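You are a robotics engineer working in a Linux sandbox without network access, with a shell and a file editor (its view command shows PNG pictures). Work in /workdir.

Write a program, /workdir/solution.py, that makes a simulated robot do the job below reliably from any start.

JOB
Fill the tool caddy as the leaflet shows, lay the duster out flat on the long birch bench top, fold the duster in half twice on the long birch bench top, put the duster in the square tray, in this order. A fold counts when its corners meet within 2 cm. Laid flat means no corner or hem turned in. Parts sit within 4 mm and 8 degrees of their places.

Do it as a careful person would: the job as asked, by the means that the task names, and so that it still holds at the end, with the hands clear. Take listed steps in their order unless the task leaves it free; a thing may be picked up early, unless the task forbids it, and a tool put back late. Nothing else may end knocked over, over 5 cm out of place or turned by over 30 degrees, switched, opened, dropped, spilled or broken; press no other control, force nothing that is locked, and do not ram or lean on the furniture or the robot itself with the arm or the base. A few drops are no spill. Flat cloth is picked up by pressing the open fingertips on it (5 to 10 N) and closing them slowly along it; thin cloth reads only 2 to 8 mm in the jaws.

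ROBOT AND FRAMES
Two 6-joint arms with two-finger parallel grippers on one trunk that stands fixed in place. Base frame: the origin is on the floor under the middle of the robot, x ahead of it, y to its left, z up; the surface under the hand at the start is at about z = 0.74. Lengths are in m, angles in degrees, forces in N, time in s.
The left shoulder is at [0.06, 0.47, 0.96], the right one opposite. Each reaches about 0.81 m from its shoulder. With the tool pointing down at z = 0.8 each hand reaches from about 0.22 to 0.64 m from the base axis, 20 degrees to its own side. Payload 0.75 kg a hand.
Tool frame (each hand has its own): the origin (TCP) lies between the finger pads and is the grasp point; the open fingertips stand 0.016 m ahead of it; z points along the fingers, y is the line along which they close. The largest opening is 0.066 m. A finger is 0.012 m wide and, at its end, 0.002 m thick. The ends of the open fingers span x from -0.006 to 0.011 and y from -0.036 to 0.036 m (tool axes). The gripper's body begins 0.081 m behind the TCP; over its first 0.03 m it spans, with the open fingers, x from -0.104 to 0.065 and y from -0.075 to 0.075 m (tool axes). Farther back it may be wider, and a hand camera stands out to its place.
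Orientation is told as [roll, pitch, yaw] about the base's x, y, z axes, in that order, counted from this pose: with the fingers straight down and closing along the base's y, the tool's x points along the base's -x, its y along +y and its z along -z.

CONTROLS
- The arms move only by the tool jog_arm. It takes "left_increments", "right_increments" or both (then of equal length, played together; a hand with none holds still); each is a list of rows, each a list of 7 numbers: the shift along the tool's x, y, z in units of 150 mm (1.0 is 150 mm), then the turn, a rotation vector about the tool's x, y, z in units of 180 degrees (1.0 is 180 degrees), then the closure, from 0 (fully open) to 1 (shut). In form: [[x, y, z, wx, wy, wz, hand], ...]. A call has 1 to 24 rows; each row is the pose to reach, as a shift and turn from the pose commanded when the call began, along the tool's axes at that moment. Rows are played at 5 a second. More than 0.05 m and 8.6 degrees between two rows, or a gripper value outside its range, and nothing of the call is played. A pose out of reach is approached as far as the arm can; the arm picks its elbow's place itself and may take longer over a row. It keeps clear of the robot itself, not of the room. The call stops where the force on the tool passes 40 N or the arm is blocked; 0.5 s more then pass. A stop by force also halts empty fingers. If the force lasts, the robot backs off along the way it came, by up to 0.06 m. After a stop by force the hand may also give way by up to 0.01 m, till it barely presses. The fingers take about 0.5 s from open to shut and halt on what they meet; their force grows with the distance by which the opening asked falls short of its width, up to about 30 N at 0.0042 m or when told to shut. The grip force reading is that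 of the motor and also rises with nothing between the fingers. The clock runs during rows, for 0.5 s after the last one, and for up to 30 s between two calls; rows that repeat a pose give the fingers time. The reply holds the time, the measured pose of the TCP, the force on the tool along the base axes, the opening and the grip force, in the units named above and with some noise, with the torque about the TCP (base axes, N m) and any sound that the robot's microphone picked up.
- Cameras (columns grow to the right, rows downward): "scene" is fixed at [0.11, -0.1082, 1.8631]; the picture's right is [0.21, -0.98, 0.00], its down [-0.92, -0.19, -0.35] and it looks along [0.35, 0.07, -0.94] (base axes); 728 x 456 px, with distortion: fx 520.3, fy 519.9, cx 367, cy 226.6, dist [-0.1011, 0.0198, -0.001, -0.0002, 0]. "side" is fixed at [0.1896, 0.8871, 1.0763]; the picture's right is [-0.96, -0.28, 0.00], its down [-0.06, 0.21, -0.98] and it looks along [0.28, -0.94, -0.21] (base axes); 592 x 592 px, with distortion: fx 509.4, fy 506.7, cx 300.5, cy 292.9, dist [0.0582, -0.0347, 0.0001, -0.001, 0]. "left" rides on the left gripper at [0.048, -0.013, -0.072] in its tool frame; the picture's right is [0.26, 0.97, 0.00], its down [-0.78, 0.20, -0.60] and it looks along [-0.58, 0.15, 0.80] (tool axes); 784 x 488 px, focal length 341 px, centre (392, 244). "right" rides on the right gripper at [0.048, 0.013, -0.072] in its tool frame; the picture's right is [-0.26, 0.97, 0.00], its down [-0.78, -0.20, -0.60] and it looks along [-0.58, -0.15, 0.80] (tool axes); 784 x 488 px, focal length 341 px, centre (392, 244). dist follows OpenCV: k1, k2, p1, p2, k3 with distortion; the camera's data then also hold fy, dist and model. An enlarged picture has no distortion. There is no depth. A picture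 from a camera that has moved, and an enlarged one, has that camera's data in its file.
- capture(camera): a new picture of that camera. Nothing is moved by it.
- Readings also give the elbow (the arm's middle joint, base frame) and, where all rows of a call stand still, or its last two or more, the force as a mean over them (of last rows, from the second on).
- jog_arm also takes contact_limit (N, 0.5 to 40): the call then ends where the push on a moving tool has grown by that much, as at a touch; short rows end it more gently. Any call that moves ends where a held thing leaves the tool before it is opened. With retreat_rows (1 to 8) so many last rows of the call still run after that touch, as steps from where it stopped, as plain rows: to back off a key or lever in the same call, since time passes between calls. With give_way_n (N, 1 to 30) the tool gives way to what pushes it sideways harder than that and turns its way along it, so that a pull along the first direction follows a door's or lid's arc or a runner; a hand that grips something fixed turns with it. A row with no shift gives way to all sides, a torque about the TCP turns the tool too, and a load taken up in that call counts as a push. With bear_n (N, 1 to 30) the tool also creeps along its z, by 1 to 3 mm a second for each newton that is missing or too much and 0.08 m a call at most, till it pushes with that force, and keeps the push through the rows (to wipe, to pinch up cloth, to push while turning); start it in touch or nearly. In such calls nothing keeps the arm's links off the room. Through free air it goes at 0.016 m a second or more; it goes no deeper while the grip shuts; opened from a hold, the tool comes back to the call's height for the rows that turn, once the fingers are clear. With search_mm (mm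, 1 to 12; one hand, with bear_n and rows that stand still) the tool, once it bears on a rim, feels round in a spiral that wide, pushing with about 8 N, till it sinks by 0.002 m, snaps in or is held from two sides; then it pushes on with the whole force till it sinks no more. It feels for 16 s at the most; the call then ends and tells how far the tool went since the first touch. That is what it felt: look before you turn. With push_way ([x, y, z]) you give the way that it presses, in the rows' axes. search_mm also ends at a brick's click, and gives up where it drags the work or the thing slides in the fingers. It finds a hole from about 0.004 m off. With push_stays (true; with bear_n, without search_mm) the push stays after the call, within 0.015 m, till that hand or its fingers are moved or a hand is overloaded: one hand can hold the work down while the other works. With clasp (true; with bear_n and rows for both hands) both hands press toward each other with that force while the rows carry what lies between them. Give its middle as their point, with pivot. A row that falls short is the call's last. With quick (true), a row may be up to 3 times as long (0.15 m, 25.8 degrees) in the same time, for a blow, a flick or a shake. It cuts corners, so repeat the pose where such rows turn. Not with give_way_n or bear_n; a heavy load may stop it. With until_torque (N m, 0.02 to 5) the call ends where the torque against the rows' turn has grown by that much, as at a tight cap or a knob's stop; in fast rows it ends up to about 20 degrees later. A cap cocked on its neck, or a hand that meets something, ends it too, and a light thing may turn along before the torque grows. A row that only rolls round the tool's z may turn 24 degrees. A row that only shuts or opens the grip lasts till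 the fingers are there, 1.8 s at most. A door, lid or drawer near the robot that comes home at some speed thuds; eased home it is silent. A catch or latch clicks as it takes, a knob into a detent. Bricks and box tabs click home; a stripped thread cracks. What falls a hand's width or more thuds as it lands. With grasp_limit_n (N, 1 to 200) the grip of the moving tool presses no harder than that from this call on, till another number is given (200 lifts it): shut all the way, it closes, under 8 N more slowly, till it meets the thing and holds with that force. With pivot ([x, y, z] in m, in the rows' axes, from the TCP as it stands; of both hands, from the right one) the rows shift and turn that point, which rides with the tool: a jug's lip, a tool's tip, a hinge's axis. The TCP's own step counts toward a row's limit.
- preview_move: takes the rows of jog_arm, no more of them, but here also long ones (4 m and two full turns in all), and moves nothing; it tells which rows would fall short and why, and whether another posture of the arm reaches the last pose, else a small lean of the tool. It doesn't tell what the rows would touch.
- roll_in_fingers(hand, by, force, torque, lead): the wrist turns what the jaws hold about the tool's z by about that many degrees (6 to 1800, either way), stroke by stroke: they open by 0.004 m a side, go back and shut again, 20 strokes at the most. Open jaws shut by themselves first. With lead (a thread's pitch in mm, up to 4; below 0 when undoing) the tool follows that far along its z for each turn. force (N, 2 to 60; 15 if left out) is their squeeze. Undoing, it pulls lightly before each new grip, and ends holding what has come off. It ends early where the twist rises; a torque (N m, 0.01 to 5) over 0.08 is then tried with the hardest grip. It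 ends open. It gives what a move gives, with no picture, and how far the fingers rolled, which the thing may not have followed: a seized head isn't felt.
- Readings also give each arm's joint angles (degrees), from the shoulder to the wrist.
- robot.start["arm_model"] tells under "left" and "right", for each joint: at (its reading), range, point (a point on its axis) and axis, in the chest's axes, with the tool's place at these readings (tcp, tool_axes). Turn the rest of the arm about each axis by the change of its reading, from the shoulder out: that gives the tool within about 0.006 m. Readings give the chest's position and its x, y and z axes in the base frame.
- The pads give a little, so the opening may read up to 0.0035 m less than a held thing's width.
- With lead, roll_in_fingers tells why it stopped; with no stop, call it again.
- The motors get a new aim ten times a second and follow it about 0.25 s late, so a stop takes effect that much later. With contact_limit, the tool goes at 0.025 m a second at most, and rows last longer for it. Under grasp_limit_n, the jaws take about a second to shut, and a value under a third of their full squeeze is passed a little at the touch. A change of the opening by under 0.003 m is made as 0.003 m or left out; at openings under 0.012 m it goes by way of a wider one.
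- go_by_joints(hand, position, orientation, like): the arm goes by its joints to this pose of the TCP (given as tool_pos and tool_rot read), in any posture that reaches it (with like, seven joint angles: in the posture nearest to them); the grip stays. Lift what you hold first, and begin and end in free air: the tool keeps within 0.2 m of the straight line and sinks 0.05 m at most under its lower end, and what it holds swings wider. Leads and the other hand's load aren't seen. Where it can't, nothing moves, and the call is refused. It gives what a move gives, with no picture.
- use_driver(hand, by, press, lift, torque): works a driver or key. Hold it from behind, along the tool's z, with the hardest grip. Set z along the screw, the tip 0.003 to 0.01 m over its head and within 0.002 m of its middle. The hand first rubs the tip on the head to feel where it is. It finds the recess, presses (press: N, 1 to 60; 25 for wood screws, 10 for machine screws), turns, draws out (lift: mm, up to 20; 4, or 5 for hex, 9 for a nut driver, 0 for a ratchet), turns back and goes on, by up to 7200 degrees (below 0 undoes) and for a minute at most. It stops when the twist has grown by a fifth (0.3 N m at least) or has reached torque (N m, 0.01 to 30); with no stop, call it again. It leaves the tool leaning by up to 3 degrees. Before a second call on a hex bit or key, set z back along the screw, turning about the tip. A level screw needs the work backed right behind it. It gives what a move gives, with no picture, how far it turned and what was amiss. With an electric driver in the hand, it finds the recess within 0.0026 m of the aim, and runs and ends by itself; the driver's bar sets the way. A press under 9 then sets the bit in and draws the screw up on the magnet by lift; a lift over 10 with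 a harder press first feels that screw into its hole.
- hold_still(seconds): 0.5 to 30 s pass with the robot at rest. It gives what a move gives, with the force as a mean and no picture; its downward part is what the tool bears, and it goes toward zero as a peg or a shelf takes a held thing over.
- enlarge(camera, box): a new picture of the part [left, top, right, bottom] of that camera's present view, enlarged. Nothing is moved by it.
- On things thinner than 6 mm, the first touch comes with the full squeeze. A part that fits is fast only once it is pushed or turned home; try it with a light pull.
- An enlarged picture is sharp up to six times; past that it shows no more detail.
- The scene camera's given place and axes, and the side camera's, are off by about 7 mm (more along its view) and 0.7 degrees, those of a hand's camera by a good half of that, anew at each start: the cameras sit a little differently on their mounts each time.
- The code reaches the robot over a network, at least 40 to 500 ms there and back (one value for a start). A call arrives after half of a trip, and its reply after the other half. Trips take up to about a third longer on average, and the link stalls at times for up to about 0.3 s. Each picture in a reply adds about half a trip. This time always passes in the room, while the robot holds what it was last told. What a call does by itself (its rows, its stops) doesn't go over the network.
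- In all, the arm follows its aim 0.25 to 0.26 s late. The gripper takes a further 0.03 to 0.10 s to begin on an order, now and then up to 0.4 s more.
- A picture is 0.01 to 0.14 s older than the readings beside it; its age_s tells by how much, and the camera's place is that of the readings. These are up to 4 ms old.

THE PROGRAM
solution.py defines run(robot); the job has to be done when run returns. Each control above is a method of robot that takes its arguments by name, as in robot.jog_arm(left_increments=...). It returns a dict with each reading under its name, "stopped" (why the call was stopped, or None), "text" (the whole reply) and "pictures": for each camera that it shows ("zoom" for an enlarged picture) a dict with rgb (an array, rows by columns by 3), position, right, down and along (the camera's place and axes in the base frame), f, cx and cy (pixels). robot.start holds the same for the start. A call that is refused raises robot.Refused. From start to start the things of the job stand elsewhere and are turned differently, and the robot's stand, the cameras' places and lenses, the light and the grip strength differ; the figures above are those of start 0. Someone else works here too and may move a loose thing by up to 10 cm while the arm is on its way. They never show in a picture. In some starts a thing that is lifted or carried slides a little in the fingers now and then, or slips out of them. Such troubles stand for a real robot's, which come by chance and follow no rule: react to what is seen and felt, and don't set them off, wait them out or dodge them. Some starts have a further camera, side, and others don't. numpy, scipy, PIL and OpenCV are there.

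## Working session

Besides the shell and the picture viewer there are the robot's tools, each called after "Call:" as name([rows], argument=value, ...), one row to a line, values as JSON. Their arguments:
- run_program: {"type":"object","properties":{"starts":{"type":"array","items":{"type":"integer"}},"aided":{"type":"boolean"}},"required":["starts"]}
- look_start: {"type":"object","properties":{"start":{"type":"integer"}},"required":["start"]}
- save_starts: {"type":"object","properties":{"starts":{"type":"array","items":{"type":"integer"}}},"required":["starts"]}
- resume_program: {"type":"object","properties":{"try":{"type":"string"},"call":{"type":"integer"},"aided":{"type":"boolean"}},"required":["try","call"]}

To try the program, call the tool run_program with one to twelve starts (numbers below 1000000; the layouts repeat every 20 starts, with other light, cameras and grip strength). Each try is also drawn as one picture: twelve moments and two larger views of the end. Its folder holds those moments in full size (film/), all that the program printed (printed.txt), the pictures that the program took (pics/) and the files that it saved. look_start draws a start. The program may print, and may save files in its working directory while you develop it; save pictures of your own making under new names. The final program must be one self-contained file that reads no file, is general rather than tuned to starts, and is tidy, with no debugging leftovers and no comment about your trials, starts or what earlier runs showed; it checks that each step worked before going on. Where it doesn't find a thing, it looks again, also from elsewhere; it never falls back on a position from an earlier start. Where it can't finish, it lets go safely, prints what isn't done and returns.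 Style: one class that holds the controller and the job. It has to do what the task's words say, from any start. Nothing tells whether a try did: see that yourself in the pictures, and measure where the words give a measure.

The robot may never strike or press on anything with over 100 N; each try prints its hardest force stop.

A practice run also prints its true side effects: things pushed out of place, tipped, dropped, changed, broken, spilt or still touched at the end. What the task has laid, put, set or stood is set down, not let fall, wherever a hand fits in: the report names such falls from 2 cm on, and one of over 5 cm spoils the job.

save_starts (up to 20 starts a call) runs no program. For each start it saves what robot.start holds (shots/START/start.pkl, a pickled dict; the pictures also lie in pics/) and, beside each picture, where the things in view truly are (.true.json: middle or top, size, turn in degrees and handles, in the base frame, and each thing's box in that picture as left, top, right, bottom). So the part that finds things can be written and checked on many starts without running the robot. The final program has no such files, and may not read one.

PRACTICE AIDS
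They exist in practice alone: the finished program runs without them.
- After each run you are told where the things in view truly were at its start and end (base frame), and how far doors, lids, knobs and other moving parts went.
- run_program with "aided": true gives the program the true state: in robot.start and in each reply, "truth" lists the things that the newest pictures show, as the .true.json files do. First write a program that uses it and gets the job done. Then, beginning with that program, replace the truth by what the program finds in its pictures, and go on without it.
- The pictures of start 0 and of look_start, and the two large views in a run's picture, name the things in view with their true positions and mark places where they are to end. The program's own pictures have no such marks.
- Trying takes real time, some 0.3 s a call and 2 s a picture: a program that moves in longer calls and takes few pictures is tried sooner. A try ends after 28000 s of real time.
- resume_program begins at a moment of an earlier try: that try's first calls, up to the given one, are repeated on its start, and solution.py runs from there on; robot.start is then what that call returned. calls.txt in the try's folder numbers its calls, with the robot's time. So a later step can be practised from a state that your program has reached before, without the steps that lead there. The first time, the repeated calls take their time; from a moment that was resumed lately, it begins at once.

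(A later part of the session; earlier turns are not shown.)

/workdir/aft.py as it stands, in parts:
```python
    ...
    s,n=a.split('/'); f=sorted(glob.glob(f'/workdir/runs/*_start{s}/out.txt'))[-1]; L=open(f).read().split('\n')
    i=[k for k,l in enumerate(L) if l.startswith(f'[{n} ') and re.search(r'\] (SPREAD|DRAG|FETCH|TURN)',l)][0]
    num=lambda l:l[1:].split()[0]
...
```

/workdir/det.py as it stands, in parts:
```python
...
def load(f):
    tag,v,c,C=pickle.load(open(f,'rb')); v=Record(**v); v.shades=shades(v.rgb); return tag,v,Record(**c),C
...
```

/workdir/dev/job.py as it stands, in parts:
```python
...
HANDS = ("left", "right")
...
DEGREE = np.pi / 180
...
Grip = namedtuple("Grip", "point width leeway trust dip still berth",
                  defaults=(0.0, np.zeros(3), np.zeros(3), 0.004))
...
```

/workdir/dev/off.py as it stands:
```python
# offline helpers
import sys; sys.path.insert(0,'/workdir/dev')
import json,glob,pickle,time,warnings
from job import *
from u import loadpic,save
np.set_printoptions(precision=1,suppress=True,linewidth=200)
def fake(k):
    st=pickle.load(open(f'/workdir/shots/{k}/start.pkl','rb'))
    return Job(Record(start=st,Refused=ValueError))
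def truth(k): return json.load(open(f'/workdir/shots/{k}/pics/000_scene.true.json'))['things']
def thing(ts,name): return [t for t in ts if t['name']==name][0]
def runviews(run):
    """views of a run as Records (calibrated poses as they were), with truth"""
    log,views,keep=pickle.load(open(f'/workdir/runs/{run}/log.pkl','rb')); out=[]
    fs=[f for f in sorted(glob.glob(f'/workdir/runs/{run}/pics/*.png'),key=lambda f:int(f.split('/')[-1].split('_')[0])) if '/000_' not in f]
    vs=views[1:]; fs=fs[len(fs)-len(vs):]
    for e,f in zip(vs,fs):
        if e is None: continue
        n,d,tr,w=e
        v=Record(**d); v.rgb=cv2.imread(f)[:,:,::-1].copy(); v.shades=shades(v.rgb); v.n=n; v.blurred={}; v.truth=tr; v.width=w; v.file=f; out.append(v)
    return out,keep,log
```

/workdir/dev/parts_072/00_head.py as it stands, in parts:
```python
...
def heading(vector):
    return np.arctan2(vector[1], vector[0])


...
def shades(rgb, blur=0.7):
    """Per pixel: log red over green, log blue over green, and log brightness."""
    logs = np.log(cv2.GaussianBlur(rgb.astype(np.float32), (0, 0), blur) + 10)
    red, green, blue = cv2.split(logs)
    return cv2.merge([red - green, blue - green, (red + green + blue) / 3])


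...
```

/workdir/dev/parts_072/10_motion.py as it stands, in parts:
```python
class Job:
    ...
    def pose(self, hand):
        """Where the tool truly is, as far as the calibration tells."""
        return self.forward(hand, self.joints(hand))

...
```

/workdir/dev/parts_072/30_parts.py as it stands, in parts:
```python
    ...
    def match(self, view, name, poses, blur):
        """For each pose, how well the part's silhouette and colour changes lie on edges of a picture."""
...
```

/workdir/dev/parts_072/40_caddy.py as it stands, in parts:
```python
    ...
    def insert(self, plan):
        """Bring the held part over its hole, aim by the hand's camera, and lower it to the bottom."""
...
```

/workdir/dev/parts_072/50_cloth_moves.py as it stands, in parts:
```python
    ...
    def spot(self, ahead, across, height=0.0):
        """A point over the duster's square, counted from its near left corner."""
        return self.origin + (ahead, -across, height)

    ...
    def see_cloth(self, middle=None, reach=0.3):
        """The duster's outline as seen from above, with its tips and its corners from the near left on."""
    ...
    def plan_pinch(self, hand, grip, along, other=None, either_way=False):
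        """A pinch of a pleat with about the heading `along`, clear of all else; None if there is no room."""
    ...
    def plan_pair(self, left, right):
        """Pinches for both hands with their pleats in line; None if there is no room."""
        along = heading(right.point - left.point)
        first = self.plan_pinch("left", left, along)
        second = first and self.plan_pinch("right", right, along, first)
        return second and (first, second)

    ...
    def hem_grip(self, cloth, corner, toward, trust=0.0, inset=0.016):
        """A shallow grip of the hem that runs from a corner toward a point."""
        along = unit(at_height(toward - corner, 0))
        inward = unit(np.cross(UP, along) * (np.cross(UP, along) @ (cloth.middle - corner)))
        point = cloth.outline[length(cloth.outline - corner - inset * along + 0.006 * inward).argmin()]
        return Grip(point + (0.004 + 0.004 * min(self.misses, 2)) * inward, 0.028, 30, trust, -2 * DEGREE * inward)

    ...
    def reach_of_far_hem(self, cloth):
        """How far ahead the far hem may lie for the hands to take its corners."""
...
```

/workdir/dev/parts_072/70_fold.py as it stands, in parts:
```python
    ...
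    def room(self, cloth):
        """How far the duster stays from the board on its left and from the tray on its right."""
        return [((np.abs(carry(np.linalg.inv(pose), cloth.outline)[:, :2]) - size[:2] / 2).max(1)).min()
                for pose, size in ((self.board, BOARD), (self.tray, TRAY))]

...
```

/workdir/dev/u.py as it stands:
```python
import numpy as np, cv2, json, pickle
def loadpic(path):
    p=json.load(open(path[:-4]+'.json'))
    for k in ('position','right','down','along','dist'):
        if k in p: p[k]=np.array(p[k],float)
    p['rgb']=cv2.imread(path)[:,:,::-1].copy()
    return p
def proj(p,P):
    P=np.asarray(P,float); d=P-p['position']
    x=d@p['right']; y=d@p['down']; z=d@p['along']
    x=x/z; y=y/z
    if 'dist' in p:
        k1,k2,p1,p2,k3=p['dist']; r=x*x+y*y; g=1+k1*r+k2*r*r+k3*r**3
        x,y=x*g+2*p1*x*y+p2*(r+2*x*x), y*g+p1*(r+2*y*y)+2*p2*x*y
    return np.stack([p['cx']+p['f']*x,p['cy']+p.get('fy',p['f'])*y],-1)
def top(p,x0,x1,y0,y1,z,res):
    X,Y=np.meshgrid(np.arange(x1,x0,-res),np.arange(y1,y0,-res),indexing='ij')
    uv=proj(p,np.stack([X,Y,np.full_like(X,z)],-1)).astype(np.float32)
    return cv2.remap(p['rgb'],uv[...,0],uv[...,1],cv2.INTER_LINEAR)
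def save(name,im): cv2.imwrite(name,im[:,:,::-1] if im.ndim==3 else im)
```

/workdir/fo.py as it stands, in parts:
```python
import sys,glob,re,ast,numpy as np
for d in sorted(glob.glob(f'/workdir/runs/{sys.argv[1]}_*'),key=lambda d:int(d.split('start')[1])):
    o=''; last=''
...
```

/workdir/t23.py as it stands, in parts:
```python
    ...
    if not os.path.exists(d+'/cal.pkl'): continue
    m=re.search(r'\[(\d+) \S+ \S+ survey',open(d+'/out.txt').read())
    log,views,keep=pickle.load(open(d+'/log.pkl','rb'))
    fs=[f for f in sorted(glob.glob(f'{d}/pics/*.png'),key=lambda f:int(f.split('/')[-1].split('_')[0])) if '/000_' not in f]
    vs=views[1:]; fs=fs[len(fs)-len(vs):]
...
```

```bash
cd /workdir && cat > t24.py <<'E'
import sys; sys.path.insert(0,'/workdir/dev')
from off import *
import re,os
for d in sorted(glob.glob(f'runs/{sys.argv[1]}_*')):
    run=d.split('/')[1]; L=open(d+'/out.txt').read().split('\n')
    its=[]; drawn=None
    for i,l in enumerate(L):
        if '] draw' in l: drawn=l
        if '] under' in l: drawn=None
        if 'MARK it' in l and drawn:
            nxt=[x for x in L[i:] if re.search('SPREAD|DRAG|FETCH',x)]
            its.append((int(l.split('MARK it')[1]),drawn.split('] ',1)[1],nxt[0].split('] ')[1] if nxt else '')); drawn=None
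    if not its: continue
    log,views,keep=pickle.load(open(d+'/log.pkl','rb'))
    fs=[f for f in sorted(glob.glob(f'{d}/pics/*.png'),key=lambda f:int(f.split('/')[-1].split('_')[0])) if '/000_' not in f]
    vs=views[1:]; fs=fs[len(fs)-len(vs):]
    for n,dr,nx in its:
        e,f=[(e,f) for e,f in zip(vs,fs) if e and e[0]<=n][-1]
        j=fake(int(run.split('start')[1])%20); vars(j).update(pickle.load(open(f'{d}/it{n}.pkl','rb'))[1]); j.park=lambda *a:None
        v=Record(**e[1]); v.rgb=cv2.imread(f)[:,:,::-1].copy(); v.shades=shades(v.rgb)-j.casts['scene']; j.look_down=lambda a,b:v
        c=j.see_cloth(); g=[j.hem_grip(c,*c.ends[p]) for p in([3,2],[2,3])]; al=heading(g[1].point-g[0].point)
        pl=[j.plan_pinch(h,x,al) for h,x in zip(HANDS,g)]
        print(run[9:],n,((c.ends[[3,2]]-j.origin)[:,:2]*[1000,-1000]).round().astype(int).tolist(),'room',(np.array(j.room(c))*1000).round(),[p and round(np.degrees(np.arccos(-p.pose[2,2]))) for p in pl],bool(j.plan_pair(*g)),j.reach_of_far_hem(c),re.sub(r'\s+',' ',dr),nx,j.origin[:2].round(2).tolist())
E
python t24.py 072 | cut -c1-190
```

```text
138 400 [[142, 33], [138, 315]] room [26.  2.] [None, 7] False 0.145 draw [121.6 133.3] [-6.8 -2.7] SPREAD 1.2 0.5 0.4 [0.3, -0.07]
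138 557 [[154, 8], [112, 288]] room [12. 24.] [None, 2] False 0.145 draw [152.1 111.8] [ 10.6 -12.8] FETCH 0.9 [0.3, -0.07]
138 576 [[147, 10], [134, 286]] room [25.  8.] [35, 2] True 0.19 draw [-24.8 -17.5] [-44.1 -51.6] SPREAD 2.4 0.7 0.3 [0.3, -0.07]
140 306 [[197, 39], [200, 312]] room [31. 22.] [None, 2] False 0.175 draw [19.6 53.2] [ 4. 12.3] SPREAD 1.6 0.4 0.7 [0.29, -0.02]
140 332 [[177, -2], [193, 281]] room [21. 34.] [28, 2] True 0.19 draw [48.2 99.7] [-12.3 5.5] SPREAD 2.4 0.5 0.7 [0.29, -0.02]
140 380 [[186, 28], [190, 307]] room [26. 27.] [35, 2] True 0.19 draw [ 89.9 109.1] [-4.4 2.9] FETCH 1.6 [0.29, -0.02]
140 396 [[180, 25], [184, 307]] room [23. 26.] [35, 2] True 0.19 draw [-21.5 -25.9] [-10.2 -6.1] FETCH 1.4 [0.29, -0.02]
140 411 [[168, 18], [179, 302]] room [21. 31.] [28, 2] True 0.19 draw [-15.9 -25.1] [-22.5 -11.7] SPREAD 2.8 0.6 1.0 [0.29, -0.02]
140 457 [[176, -4], [193, 288]] room [20. 35.] [28, 2] True 0.19 draw [ 88.9 104.4] [-14.1 6. ] SPREAD 2.5 1.0 0.9 [0.29, -0.02]
141 325 [[163, -3], [169, 286]] room [17. 54.] [35, 2] True 0.19 draw [162.8 2.2] [-20.2 -30.1] SPREAD 2.6 0.5 1.0 [0.29, -0.07]
143 266 [[162, 41], [136, 321]] room [33.  2.] [None, 7] False 0.145 draw [ 45.9 103.2] [15.6 -6.1] DRAG 0.9 0.7 [0.3, -0.06]
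143 343 [[130, -15], [148, 255]] room [-5. 52.] [None, 2] False 0.19 draw [127.3 -7.5] [-58.2 -43.4] DRAG 1.5 1.0 [0.3, -0.06]
143 388 [[176, -10], [144, 268]] room [-0. 39.] [None, 2] False 0.145 draw [-105.1 115.2] [28.3 0.9] DRAG 1.2 0.7 [0.3, -0.06]
143 432 [[148, 48], [153, 317]] room [29.  4.] [None, 2] False 0.145 draw [111.9 6.3] [2.4 6.4] SPREAD 1.1 0.1 0.8 [0.3, -0.06]
143 458 [[157, 13], [139, 289]] room [11. 32.] [35, 2] True 0.19 draw [ 93.6 141. ] [-34. -45.2] SPREAD 1.9 0.2 0.7 [0.3, -0.06]
144 319 [[160, 0], [180, 290]] room [19. 20.] [21, 2] True 0.19 draw [125.2 -31.1] [-15.4 -24.1] SPREAD 2.7 0.9 0.8 [0.29, -0.02]
144 505 [[142, 67], [149, 339]] room [53. -6.] [35, None] False 0.19 draw [ 29.6 -10.8] [-43.1 -42.2] DRAG 1.2 1.0 [0.29, -0.02]
144 660 [[152, 28], [148, 305]] room [33. 10.] [28, 2] True 0.19 draw [111.5 44.8] [-35.6 -48.1] SPREAD 2.2 0.4 0.8 [0.29, -0.02]
145 287 [[180, 31], [147, 315]] room [27.  1.] [28, 7] True 0.19 draw [ 21.6 115.8] [-17.2 -43.7] SPREAD 2.4 0.9 0.3 [0.29, -0.01]
145 320 [[181, 32], [180, 312]] room [15.  3.] [35, 7] True 0.19 draw [ 50.1 104.6] [-10.2 -2. ] SPREAD 1.7 0.2 0.4 [0.29, -0.01]
146 433 [[185, 21], [195, 297]] room [26.  5.] [None, 2] False 0.175 draw [109.4 47.6] [-0.7 1.3] FETCH 1.6 [0.29, -0.01]
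146 456 [[166, 20], [163, 301]] room [23. 13.] [21, 2] True 0.19 draw [-18. -3.3] [-23. -26.3] SPREAD 2.9 0.7 1.0 [0.29, -0.01]
146 631 [[167, 20], [158, 307]] room [31.  5.] [21, 2] True 0.19 draw [ -4.9 131.6] [-28.7 -31.9] SPREAD 2.2 0.8 0.6 [0.29, -0.01]
147 283 [[193, 22], [199, 306]] room [28.  4.] [14, 2] True 0.19 draw [42.1 50.9] [2.9 9.1] SPREAD 2.5 0.7 0.8 [0.3, 0.09]
147 424 [[183, 1], [182, 288]] room [ 6. 21.] [7, 2] True 0.19 draw [-68.2 -65.1] [-8.4 -7.7] SPREAD 2.6 0.7 0.7 [0.3, 0.09]
148 348 [[149, 17], [128, 306]] room [15. 12.] [35, 2] True 0.19 draw [90.6 97.2] [-38.1 -62.7] SPREAD 2.2 0.3 0.8 [0.29, -0.05]
148 373 [[164, 10], [164, 291]] room [12. 14.] [35, 2] True 0.19 draw [ 57.1 118. ] [-28.2 -16.8] SPREAD 2.5 0.7 0.5 [0.29, -0.05]
148 528 [[160, 7], [169, 293]] room [11. 18.] [35, 2] True 0.19 draw [121.9 82.5] [-24.2 -23.4] SPREAD 2.5 0.4 1.0 [0.29, -0.05]
148 558 [[165, -10], [178, 276]] room [ 1. 16.] [None, 2] False 0.19 draw [73.8 93.1] [-23.1 -12.4] FETCH 1.0 [0.29, -0.05]
148 595 [[163, -2], [160, 285]] room [ 7. 19.] [28, 2] True 0.19 draw [-6.9 -1.5] [-27.3 -28.3] SPREAD 2.0 0.8 0.1 [0.29, -0.05]
148 622 [[146, 40], [139, 318]] room [13.  0.] [None, 7] False 0.145 draw [109.8 131.8] [1.3 0.4] FETCH 0.7 [0.29, -0.05]
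148 641 [[150, 19], [157, 304]] room [ 1. 11.] [35, 2] True 0.19 draw [ -4.1 -45.4] [-41.7 -34.4] SPREAD 1.7 0.3 0.8 [0.29, -0.05]
148 665 [[172, 1], [168, 289]] room [ 2. 15.] [35, 2] True 0.19 draw [ 61.1 112.8] [-20.6 -15.9] FETCH 1.4 [0.29, -0.05]
148 681 [[165, 2], [170, 289]] room [12. 13.] [35, 2] True 0.19 draw [-21.5 -34.9] [-24.1 -24.2] SPREAD 2.3 0.8 0.4 [0.29, -0.05]
153 372 [[188, 55], [191, 325]] room [46. -3.] [35, 21] True 0.19 draw [ -6.4 -21. ] [2.3 3.3] SPREAD 2.1 0.4 0.5 [0.29, 0.03]
153 547 [[195, 26], [173, 317]] room [16.  5.] [35, 7] True 0.19 draw [100.3 8. ] [ 4.6 -16.7] SPREAD 2.8 1.0 0.8 [0.29, 0.03]
154 321 [[199, 7], [204, 299]] room [19.  5.] [21, 2] True 0.19 draw [ 37.6 -78. ] [5.7 4. ] SPREAD 3.0 1.0 0.9 [0.29, 0.04]
154 471 [[194, 43], [190, 312]] room [30.  2.] [28, 2] True 0.19 draw [ 65.2 109.1] [1.7 5.8] SPREAD 2.4 0.3 0.8 [0.29, 0.04]
154 547 [[188, -56], [205, 224]] room [-40.  41.] [None, 2] False 0.19 draw [118.7 14. ] [ 2.3 15.6] DRAG 1.1 1.0 [0.29, 0.04]
```

```bash
cd /workdir && cat > t25.py <<'E'
import sys; sys.path.insert(0,'/workdir/dev')
from off import *
for k in (138,148,140,153):
    f=sorted(glob.glob(f'runs/072_start{k}/it*.pkl'))[0]
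    j=fake(k%20); vars(j).update(pickle.load(open(f,'rb'))[1]); print(k,j.origin[:2].round(3).tolist(),'board',j.board[:2,3].round(3).tolist())
    for ahead in (.21,.19,.17,.15,.13,.11,.09):
        o=f'{ahead:.2f} '
        for h,acs in (('left',np.arange(-.02,.085,.01)),('right',np.arange(.26,.345,.01))):
          for ac in acs:
            p=j.plan_pinch(h,Grip(j.spot(ahead,ac),.028,30,0,2*DEGREE*np.array([1,0,0])),-np.pi/2)
            o+=f"{np.degrees(np.arccos(-p.pose[2,2])):3.0f}{'*' if p.swerve else ' '}" if p else '  . '
          o+=' | '
        print(o)
E
python t25.py
```

```text
138 [0.299, -0.069] board [0.46, 0.076]
0.21   .   .   .   .   .   .   .   .   .   .   .  |   2   2   2   2   7   .   .   .   .  | 
0.19   .   .   .   .   .   .   .   .   .   .   .  |   2   2   2   2   7   .   .   .   .  | 
0.17   .   .   .  35*  .   .   .   .   .   .   .  |   2   2   2   2   7   .   .   .  28  | 
0.15   .   .   .  35* 35*  .   .   .   .   .   .  |   2   2   2   2   7   .   .   .  28  | 
0.13   .   .  28* 28* 35* 35*  .   .   .   .   .  |   2   2   2   2   7   .   .   .  28  | 
0.11   .   .  21* 28* 28* 35* 35* 35*  .   .   .  |   2   2   2   2   7   .   .   .  28  | 
0.09   .   .  21  21* 28  28* 35* 35* 35*  .   .  |   2   2   2   2   7   .   .   .  28  | 
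148 [0.295, -0.054] board [0.455, 0.083]
0.21   .   .   .   .   .   .   .   .   .   .   .  |   2   2   2   2   2   7   .   .   .  | 
0.19   .   .   .   .   .   .   .   .   .   .   .  |   2   2   2   2   2  14   .   .   .  | 
0.17   .   .   .   .  35*  .   .   .   .   .   .  |   2   2   2   2   2  21   .   .   .  | 
0.15   .   .   .  28* 35* 35* 35*  .   .   .   .  |   2   2   2   2   2  21   .   .   .  | 
0.13   .   .   .  28* 28* 35* 35* 35*  .   .   .  |   2   2   2   2   7   .   .   .   .  | 
0.11   .   .  21  21* 21* 28* 28* 35* 35* 35*  .  |   2   2   2   2   7   .   .   .  21  | 
0.09   .   .  21  21  21  21* 28  28* 35* 35* 35* |   2   2   2   2   7   .   .   .  35  | 
140 [0.29, -0.02] board [0.448, 0.13]
0.21   .   .   .  28* 35* 35*  .   .   .   .   .  |   2   2   2   2   2   2  14   .   .  | 
0.19   .   .  28* 28* 35* 35* 35* 35*  .   .   .  |   2   2   2   2   2   2  14   .   .  | 
0.17   .  21  21* 21* 28* 28* 35* 35* 35*  .   .  |   2   2   2   2   2   2  14   .   .  | 
0.15   .  21  14* 21  21* 28* 28* 28* 35* 35* 35* |   2   2   2   2   2   2  14   .   .  | 
0.13   .  14  14  14* 21  21* 21* 28* 28* 35* 35* |   2   2   2   2   2   2  14   .   .  | 
0.11   .   7   7* 14  14  14* 21  21* 28  28* 28* |   2   2   2   2   2   2  14   .   .  | 
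0.09   .   7   7   7  14  14  14* 21  21* 21* 28* |   2   2   2   2   2   2  14   .   .  | 
153 [0.293, 0.033] board [0.455, 0.178]
0.21   .   .  21* 21* 21* 21* 28* 28* 35* 35* 35* |   2   2   2   2   7   .   .   .   .  | 
0.19   .   .  14* 14* 21* 21* 21* 28* 28* 35* 35* |   2   2   2   2   7   .   .   .   .  | 
0.17   .   .   7* 14  14  14* 21  21* 21* 28* 28* |   2   2   2   2   2  21   .   .   .  | 
0.15   .   2   7   7   7* 14  14  14* 21  21* 28  |   2   2   2   2   2  14   .   .   .  | 
0.13   .   2   2   2*  7   7   7* 14  14* 21  21* |   2   2   2   2   2  14   .   .   .  | 
0.11   .   2   2   2   2   7   7   7* 14  14  14* |   2   2   2   2   2  14   .   .   .  | 
0.09   .   2   2   2   2   2   2*  7   7   7* 14  |   2   2   2   2   2   7   .   .   .  | 
```

```bash
cd /workdir && cat > t26.py <<'E'
import sys,glob,re,ast,numpy as np
for d in sorted(glob.glob(f'runs/{sys.argv[1]}_*')):
    L=open(d+'/out.txt').read().split('\n'); cur=None
    for i,l in enumerate(L):
        t=l.split('] ',1)[-1]; w=t.split()
        if not w: continue
        if w[0]=='SPREAD': cur=dict(n=l[1:].split()[0],p={},o='')
        elif w[0] in('DRAG','FETCH','room'): cur=None
        if cur is None: continue
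        if w[0]=='pinch': cur['p'][w[1]]=(int(w[3]),int(w[4]))
        elif w[0]=='held' and 'h' not in cur and '[[' in t: cur['h']=(l[1:].split()[0],ast.literal_eval(t[t.index('[['):t.index(']]')+2]))
        elif w[0]=='hems': cur['o']+=' '+re.sub(r'\s+',' ',t[5:])
        elif w[0]=='draw': cur['o']+=' D'
        elif w[0]=='see':
            p=cur['p']
            if len(p)==2 and 'h' in cur and max(p['left'][1],p['right'][1])<32 and (p['left'][0]-p['right'][0])%2:
                C=cur['h'][1]; a,b=p['left'][0],p['right'][0]; oth=sorted(set(range(4))-{a,b},key=lambda k:C[k][1])
                print(d[14:],cur['h'][0],p['left'][1],p['right'][1],'held',C[a],C[b],'far',[C[k][:2] for k in oth],cur['o'],'->',w[1])
            cur=None
E
python t26.py 072 | sed 's/, /,/g' | cut -c1-170
```

```text
138 324 9 16 held [2,9,9] [12,261,3] far [[256,22],[264,306]]  [42.9 36.2] -3 0.266 True -> 0.93
138 453 28 27 held [13,4,14] [12,268,1] far [[205,35],[163,279]]  [ 83.8 100.3] -1 0.266 False -> 0.78
138 507 19 3 held [-13,12,20] [-9,278,8] far [[255,22],[210,276]]  [34.3 51.7] -3 0.248 True [27.7 52.1] 2 0.248 False -> 0.95
140 294 13 24 held [44,6,8] [51,270,1] far [[240,33],[276,299]]  [90.7 69.2] 1 0.266 True D D -> 0.74
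140 320 12 20 held [50,18,1] [42,303,12] far [[278,-24],[307,253]]  [61.1 34.4] 6 0.266 True D D -> 0.63
140 347 6 24 held [41,18,10] [44,298,24] far [[288,34],[303,307]]  [57.4 41.7] 0 0.266 True [50.3 35. ] -2 0.266 True -> 0.95
140 424 25 17 held [37,8,16] [33,282,17] far [[284,-35],[307,254]]  [50.2 36.8] 4 0.24 True [50.1 35.2] 1 0.24 True -> 0.96
140 477 2 23 held [39,15,5] [43,285,29] far [[289,-4],[298,286]]  [54.1 44.8] 2 0.266 True -> 0.86
141 254 18 16 held [46,19,1] [8,300,1] far [[170,91],[118,343]]  [126.6 175.6] -11 0.266 False -> 0.52
141 311 25 12 held [7,-7,13] [6,276,15] far [[261,88],[170,345]]  [ 33.4 119.7] -19 0.266 True D D D -> 0.61
141 339 16 19 held [1,16,23] [5,299,11] far [[249,-25],[268,244]]  [50.7 42. ] 5 0.266 True -> 0.94
141 597 3 20 held [-4,29,8] [-2,285,23] far [[127,93],[260,243]]  [86.9 42.5] -1 0.244 False -> 0.67
143 446 20 18 held [32,31,1] [8,295,18] far [[241,-18],[279,250]]  [68.8 28.4] 7 0.266 True D D -> 0.52
143 491 27 23 held [-10,4,27] [-1,296,21] far [[247,17],[281,282]]  [46.1 23.8] 3 0.255 True [36. 23.7] -4 0.255 True -> 0.95
144 332 5 18 held [36,13,8] [40,298,12] far [[294,-24],[317,270]]  [42.7 26.1] 5 0.266 True -> 0.96
144 561 26 14 held [56,28,12] [39,267,23] far [[253,170],[312,274]]  [58.1 32.2] 0 0.235 False -> 0.67
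144 646 13 5 held [39,14,13] [50,279,1] far [[255,77],[237,338]]  [ 93.7 102.3] -5 0.249 True D D D -> 0.6
144 675 26 20 held [34,10,26] [41,293,25] far [[288,-25],[292,253]]  [51.1 42.6] 4 0.256 True -> 0.96
145 308 26 20 held [36,32,35] [47,304,19] far [[267,-7],[309,264]]  [72.3 34.5] 5 0.266 True D D -> 0.62
145 337 16 20 held [40,22,24] [46,295,22] far [[293,-12],[301,275]]  [44.4 44.6] 1 0.256 True -> 0.87
145 532 17 15 held [40,14,12] [43,298,9] far [[40,4],[238,151]]  [ 99.7 187.4] 2 0.266 False -> 0.49
146 421 20 31 held [42,-2,6] [27,271,0] far [[312,76],[264,344]]  [24.8 71.4] -10 0.266 True D D -> 0.58
146 469 13 22 held [31,8,11] [39,298,22] far [[283,-21],[302,254]]  [48.9 38.7] 5 0.266 True -> 0.94
147 271 14 25 held [38,7,0] [68,291,1] far [[272,16],[277,311]]  [70.8 67.1] 1 0.266 True D D -> 0.65
147 317 3 19 held [43,16,10] [43,297,16] far [[298,-6],[306,287]]  [45.4 38.4] 2 0.266 True -> 0.95
148 361 8 16 held [9,11,8] [15,297,10] far [[239,-25],[275,247]]  [74.6 42.4] 6 0.266 True D D -> 0.62
148 387 21 11 held [1,12,22] [13,291,9] far [[255,19],[261,304]]  [52.7 55.1] 0 0.256 True -> 0.87
148 516 21 18 held [4,6,20] [18,293,12] far [[256,28],[220,311]]  [55.9 84.1] -2 0.253 True D D -> 0.59
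148 546 15 16 held [5,12,15] [11,292,20] far [[239,-11],[256,264]]  [69.4 60.4] 3 0.257 True D D -> 0.62
148 608 22 12 held [9,9,25] [15,292,7] far [[252,23],[271,299]]  [62.5 47.9] 1 0.266 True D D D -> 0.55
148 653 8 16 held [13,12,10] [14,290,21] far [[243,-18],[270,253]]  [76.6 46.2] 5 0.266 True D D -> 0.62
148 694 19 13 held [6,15,26] [12,295,10] far [[248,30],[259,306]]  [60.4 57.4] 0 0.257 True D D D -> 0.58
153 324 24 18 held [37,2,19] [38,295,19] far [[220,128],[316,241]]  [119.4 26.5] 11 0.266 False -> 0.71
153 362 30 23 held [42,1,25] [233,63,1] far [[83,263],[220,327]]  [106.4 121. ] -3 0.266 True D -> 0.68
153 388 8 21 held [37,14,13] [28,294,8] far [[291,-21],[315,254]]  [46.2 27.1] 5 0.253 True [53.2 21.4] 2 0.253 True -> 0.95
153 533 23 20 held [39,7,24] [52,293,9] far [[275,47],[243,317]]  [66. 92.6] -3 0.256 True D D D -> 0.68
153 559 9 16 held [44,14,11] [44,297,20] far [[316,-5],[305,284]]  [30.9 30.8] 0 0.266 True -> 0.96
154 459 23 14 held [43,4,22] [41,280,21] far [[277,30],[317,284]]  [64.4 27.9] 1 0.258 True D D -> 0.59
154 490 16 23 held [39,17,22] [42,289,25] far [[290,3],[196,256]]  [56.6 91.4] 0 0.248 False -> 0.76
```

```bash
cd /workdir; cat seq.py
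```

```text
# seq.py RUNDIR[,..] cols size: the picture before each lay (and the flat one), with the action
import sys,glob,cv2,numpy as np,os,re
d,cols,sz=sys.argv[1],int(sys.argv[2]),int(sys.argv[3]); ims=[]
for r in d.split(','):
    last=None; first=None
    for l in open(f'/workdir/runs/{r}/out.txt'):
        m=re.match(r'\[(\d+) .*?\] (\S+) ?(.*)',l)
        if not m: continue
        n,w,rest=m.groups()
        if w=='see': last=(n,rest)
        if w in('DRAG','SPREAD','FETCH','FOLDA','REGRIP','TURN') and last:
            im=cv2.imread(f'/workdir/runs/{r}/s{int(last[0]):03d}_see.png'); k=sz/max(im.shape); im=cv2.resize(im,None,fx=k,fy=k,interpolation=cv2.INTER_AREA).copy()
            cv2.putText(im,f"{r.split('start')[1]} {last[0]} {last[1].split()[0]} {w[:2]} {rest[:12]}",(3,13),0,.45,(0,0,0),1,cv2.LINE_AA); ims.append(im)
    while len(ims)%cols and len(d.split(','))>1 and len(sys.argv)>4: ims.append(ims[0]*0)
h,w=ims[0].shape[:2]; M=np.zeros((-(-len(ims)//cols)*h,cols*w,3),np.uint8)
for i,im in enumerate(ims): M[i//cols*h:,i%cols*w:][:im.shape[0],:im.shape[1]]=im[:h,:w]
os.path.exists("/workdir/v/a.png") and os.remove("/workdir/v/a.png")
cv2.imwrite('/workdir/v/a.png',M)
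```

```bash
cd /workdir && cat > t27.py <<'E'
import sys,glob,re,cv2,numpy as np
ims=[]
for d in sorted(glob.glob(f'runs/{sys.argv[1]}_*')):
    last=None
    for l in open(d+'/out.txt'):
        m=re.match(r'\[(\d+) .*?\] (\S+) ?(.*)',l)
        if not m: continue
        n,w,rest=m.groups()
        if w=='see': last=(n,rest)
        if w in('DRAG','SPREAD','FETCH') and last and float(last[1].split()[0])>.85:
            im=cv2.imread(f'{d}/s{int(last[0]):03d}_see.png').copy()
            cv2.putText(im,f"{d.split('start')[1]} {last[0]} {last[1].split()[0]} {w[:2]}",(3,13),0,.45,(0,0,0),1,cv2.LINE_AA); ims.append(im); print(d[14:],last[0],last[1][:200])
cols=4; h,w=ims[0].shape[:2]; M=np.zeros((-(-len(ims)//cols)*h,cols*w,3),np.uint8)
for i,im in enumerate(ims): M[i//cols*h:,i%cols*w:][:im.shape[0],:im.shape[1]]=im[:h,:w]
cv2.imwrite('v/a.png',M)
E
python t27.py 072 | sed 's/, /,/g'
```

```text
138 373 0.93 open 0.94 top 0.766 [[30,0,4],[35,273,26],[308,302,1],[303,22,6]] quad [[20,-1],[15,294],[308,303],[309,20]] sides [295 294 282 289] gaps [ 8 27  3  5]
138 535 0.95 open 0.97 top 0.763 [[22,285,13],[293,266,23],[293,-5,1],[7,10,2]] quad [[7,10],[21,300],[316,286],[301,-9]] sides [290 295 296 294] gaps [ 2 14 21 10]
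140 362 0.95 open 0.96 top 0.752 [[33,15,12],[13,295,9],[305,314,1],[297,38,1]] quad [[25,7],[13,301],[305,314],[316,16]] sides [295 292 299 291] gaps [13  6  3 20]
140 439 0.96 open 0.98 top 0.759 [[295,-25,1],[300,270,1],[4,273,1],[13,-1,19]] quad [[2,-19],[7,274],[301,271],[297,-27]] sides [293 294 297 295] gaps [18  3  4  3]
```

View /workdir/v/a.png

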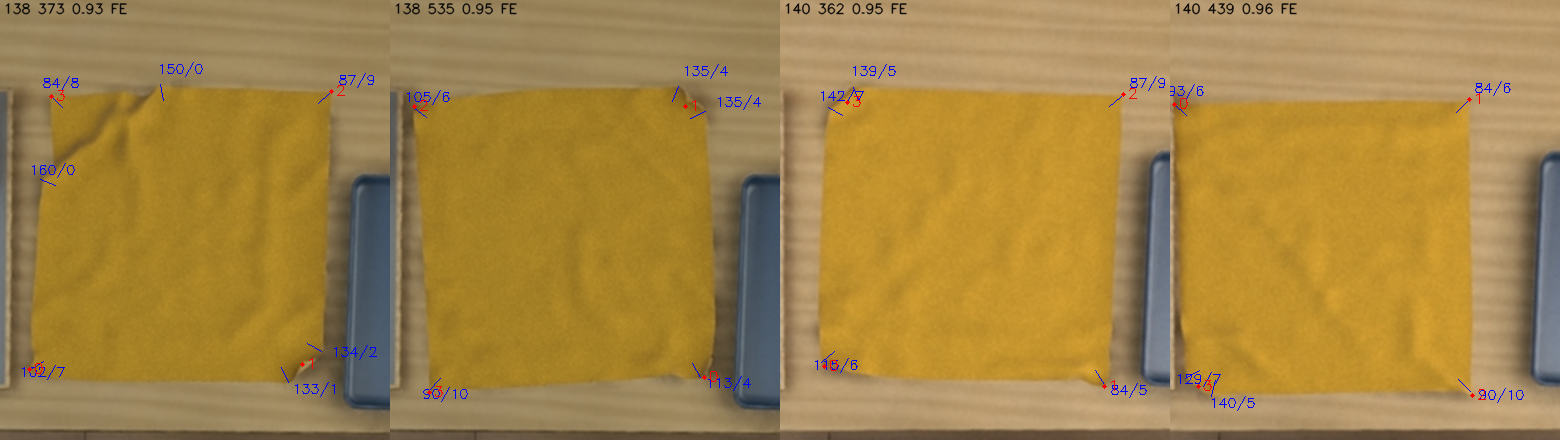

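```bash
cd /workdir && python seq.py 072_start144,072_start154 7 260
```

```text
(no output)
```

View /workdir/v/a.png

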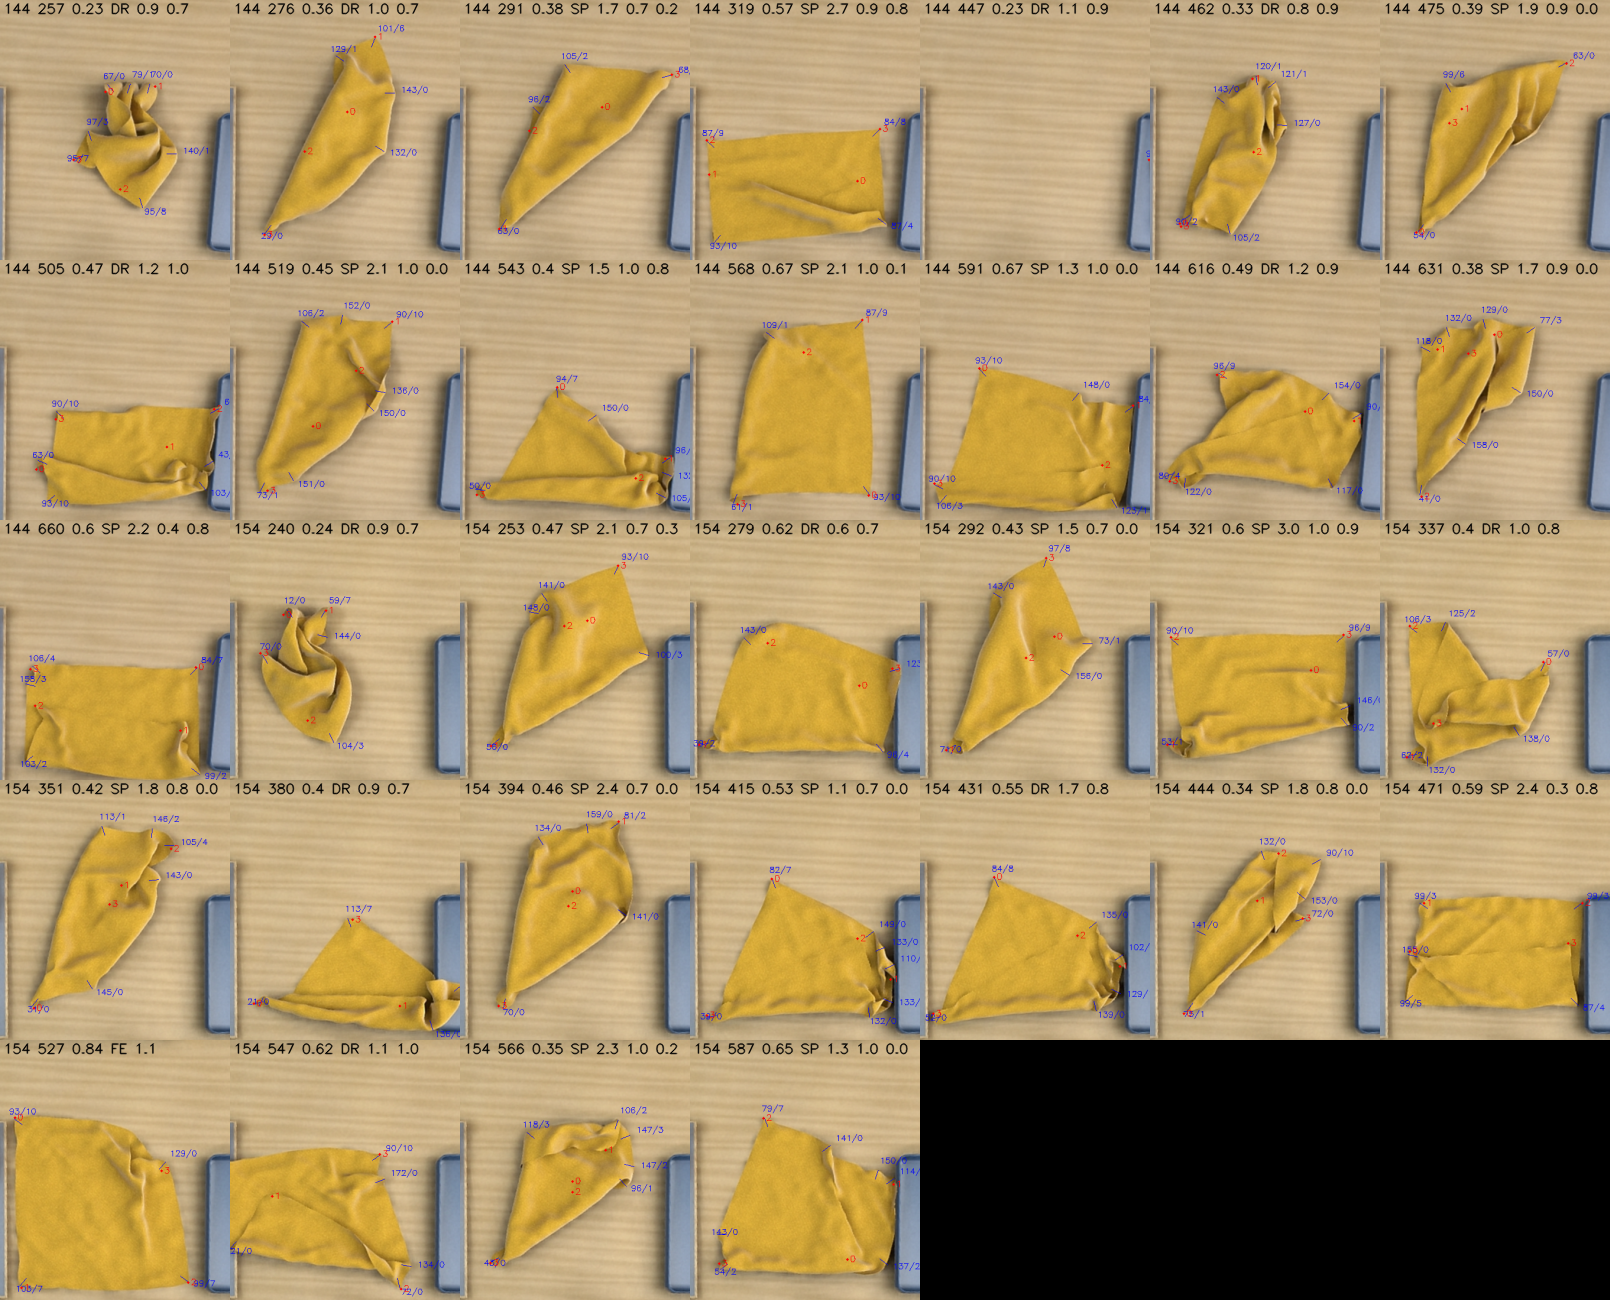

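```bash
cd /workdir && cat > t28.py <<'E'
import sys,glob,re,ast,numpy as np
np.set_printoptions(precision=2,suppress=True,linewidth=200)
num=lambda t:[float(x) for x in re.findall(r'-?\d+\.?\d*',t)]
R=[]
for run in sys.argv[1:]:
  for d in sorted(glob.glob(f'/workdir/runs/{run}_*')):
    r=None
    for l in open(d+'/out.txt'):
        t=l.split('] ',1)[-1].strip(); w=t.split()
        if not w: continue
        if t.startswith('hem sides'): r=dict(side=num(t)[:2],k=d.split('start')[1])
        if r is None: continue
        if w[0]=='MEET':
            C=np.array(ast.literal_eval(t[t.index('[['):]))
            if w[1]=='flat':
                near=np.argsort(C[:,0])[:2]; far=np.argsort(C[:,0])[2:]
                od=[far[C[far,1].argmin()],near[C[near,1].argmin()],near[C[near,1].argmax()],far[C[far,1].argmax()]]; r['od']=od
            if w[1]=='fold_away' and 'u' in r:
                C=C[od]; e=[C[1]-C[0],C[2]-C[3]]
                for h in(0,1): R.append((h,r['side'][h],r['hem'][h],r['u'][h],r['d'][h],r['a'][h],r['u2'][h],od[1+h]%2,r['u'][1-h],r['d'][1-h],e[h][0],e[h][1]))
                r=None
        elif w[0]=='hems': r['hem']=num(t)[:2]
        elif w[0]=='under': x=num(t); r['u'],r['d'],r['a']=x[:2],x[2:4],x[4:6]
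        elif w[0]=='under2': r['u2']=num(t[6:])
R=np.array(R); R=R[abs(R[:,-2])<40]; h,side,hem,u,d,a,u2,par,uo,do,e,ey=R.T; print(len(R),'e',e.mean(),e.std(),'ey',ey[h==0].mean(),ey[h==1].mean(),ey.std())
F=dict(h=h-.5,side=side-290,hem=hem-10,u=u-150,f=u-d-147,d=d-3,par=par-.5,um=(u+uo)/2-150,fm=(u-d+uo-do)/2-147,dm=(d+do)/2-3,u2=u2-140,a=a-15)
import itertools
out=[]
for n in(0,1,2,3):
  for ks in itertools.combinations([k for k in F if k not in('a','u2')],n):
    A=np.c_[np.ones(len(e)),np.array([F[k] for k in ks]).reshape(n,len(e)).T]; y=a-e; c=np.linalg.lstsq(A,y,rcond=None)[0]; H=np.diag(A@np.linalg.pinv(A))
    out.append((n,np.sqrt((((y-A@c)/(1-H))**2).mean()),ks,c))
for n in range(4):
    for o in sorted([o for o in out if o[0]==n],key=lambda o:o[1])[:4]: print(round(o[1],1),*o[2:])
E
python t28.py 072
```

```text
27 e -6.185185185185185 8.662550462840722 ey 3.4285714285714284 -0.6923076923076923 6.344045521608977
11.7 () [21.2]
9.0 ('u',) [21.75  1.03]
9.9 ('um',) [22.05  1.45]
10.7 ('fm',) [22.11  1.  ]
11.3 ('d',) [21.17  0.67]
8.9 ('u', 'um') [22.01  0.78  0.67]
9.1 ('d', 'um') [22.02  0.67  1.45]
9.1 ('hem', 'u') [21.54 -0.37  1.05]
9.1 ('side', 'u') [21.48 -0.05  1.04]
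8.8 ('hem', 'u', 'um') [21.77 -0.51  0.76  0.81]
8.8 ('u', 'f', 'um') [22.01  0.94 -0.41  0.92]
8.8 ('u', 'd', 'um') [22.01  0.53  0.41  0.92]
8.8 ('f', 'd', 'um') [22.01  0.53  0.94  0.92]
```

```bash
cd /workdir && cat > t29.py <<'E'
import sys,glob,re,cv2,ast,numpy as np
ims=[]; key=sys.argv[2]
for d in sorted(glob.glob(f'runs/{sys.argv[1]}_*')):
    last=None; im=None
    for l in open(d+'/out.txt'):
        m=re.match(r'\[(\d+) .*?\] (\S+) ?(.*)',l)
        if not m: continue
        n,w,rest=m.groups()
        if w=='held' and '[[' in rest: last=n
        if w==key and '[' in rest: im=cv2.imread(f'{d}/s{int(last):03d}_held.png')[190:,:].copy()
        if w=='MEET':
            C=np.array(ast.literal_eval(rest[rest.index('[['):]))
            if rest.startswith('flat'):
                near=np.argsort(C[:,0])[:2]; far=np.argsort(C[:,0])[2:]
                od=[far[C[far,1].argmin()],near[C[near,1].argmin()],near[C[near,1].argmax()],far[C[far,1].argmax()]]
            if rest.startswith('fold_away') and im is not None:
                C=C[od]; cv2.putText(im,f"{d.split('start')[1]} {last} e {C[1,0]-C[0,0]} {C[2,0]-C[3,0]}",(3,243),0,.6,(0,0,255),1,cv2.LINE_AA); ims.append(im); im=None
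cols=4; h,w=ims[0].shape[:2]; M=np.zeros((-(-len(ims)//cols)*h,cols*w,3),np.uint8)
for i,im in enumerate(ims): M[i//cols*h:,i%cols*w:][:im.shape[0],:im.shape[1]]=im[:h,:w]
cv2.imwrite('v/a.png',M)
E
python t29.py 072 under2
```

```text
(no output)
```

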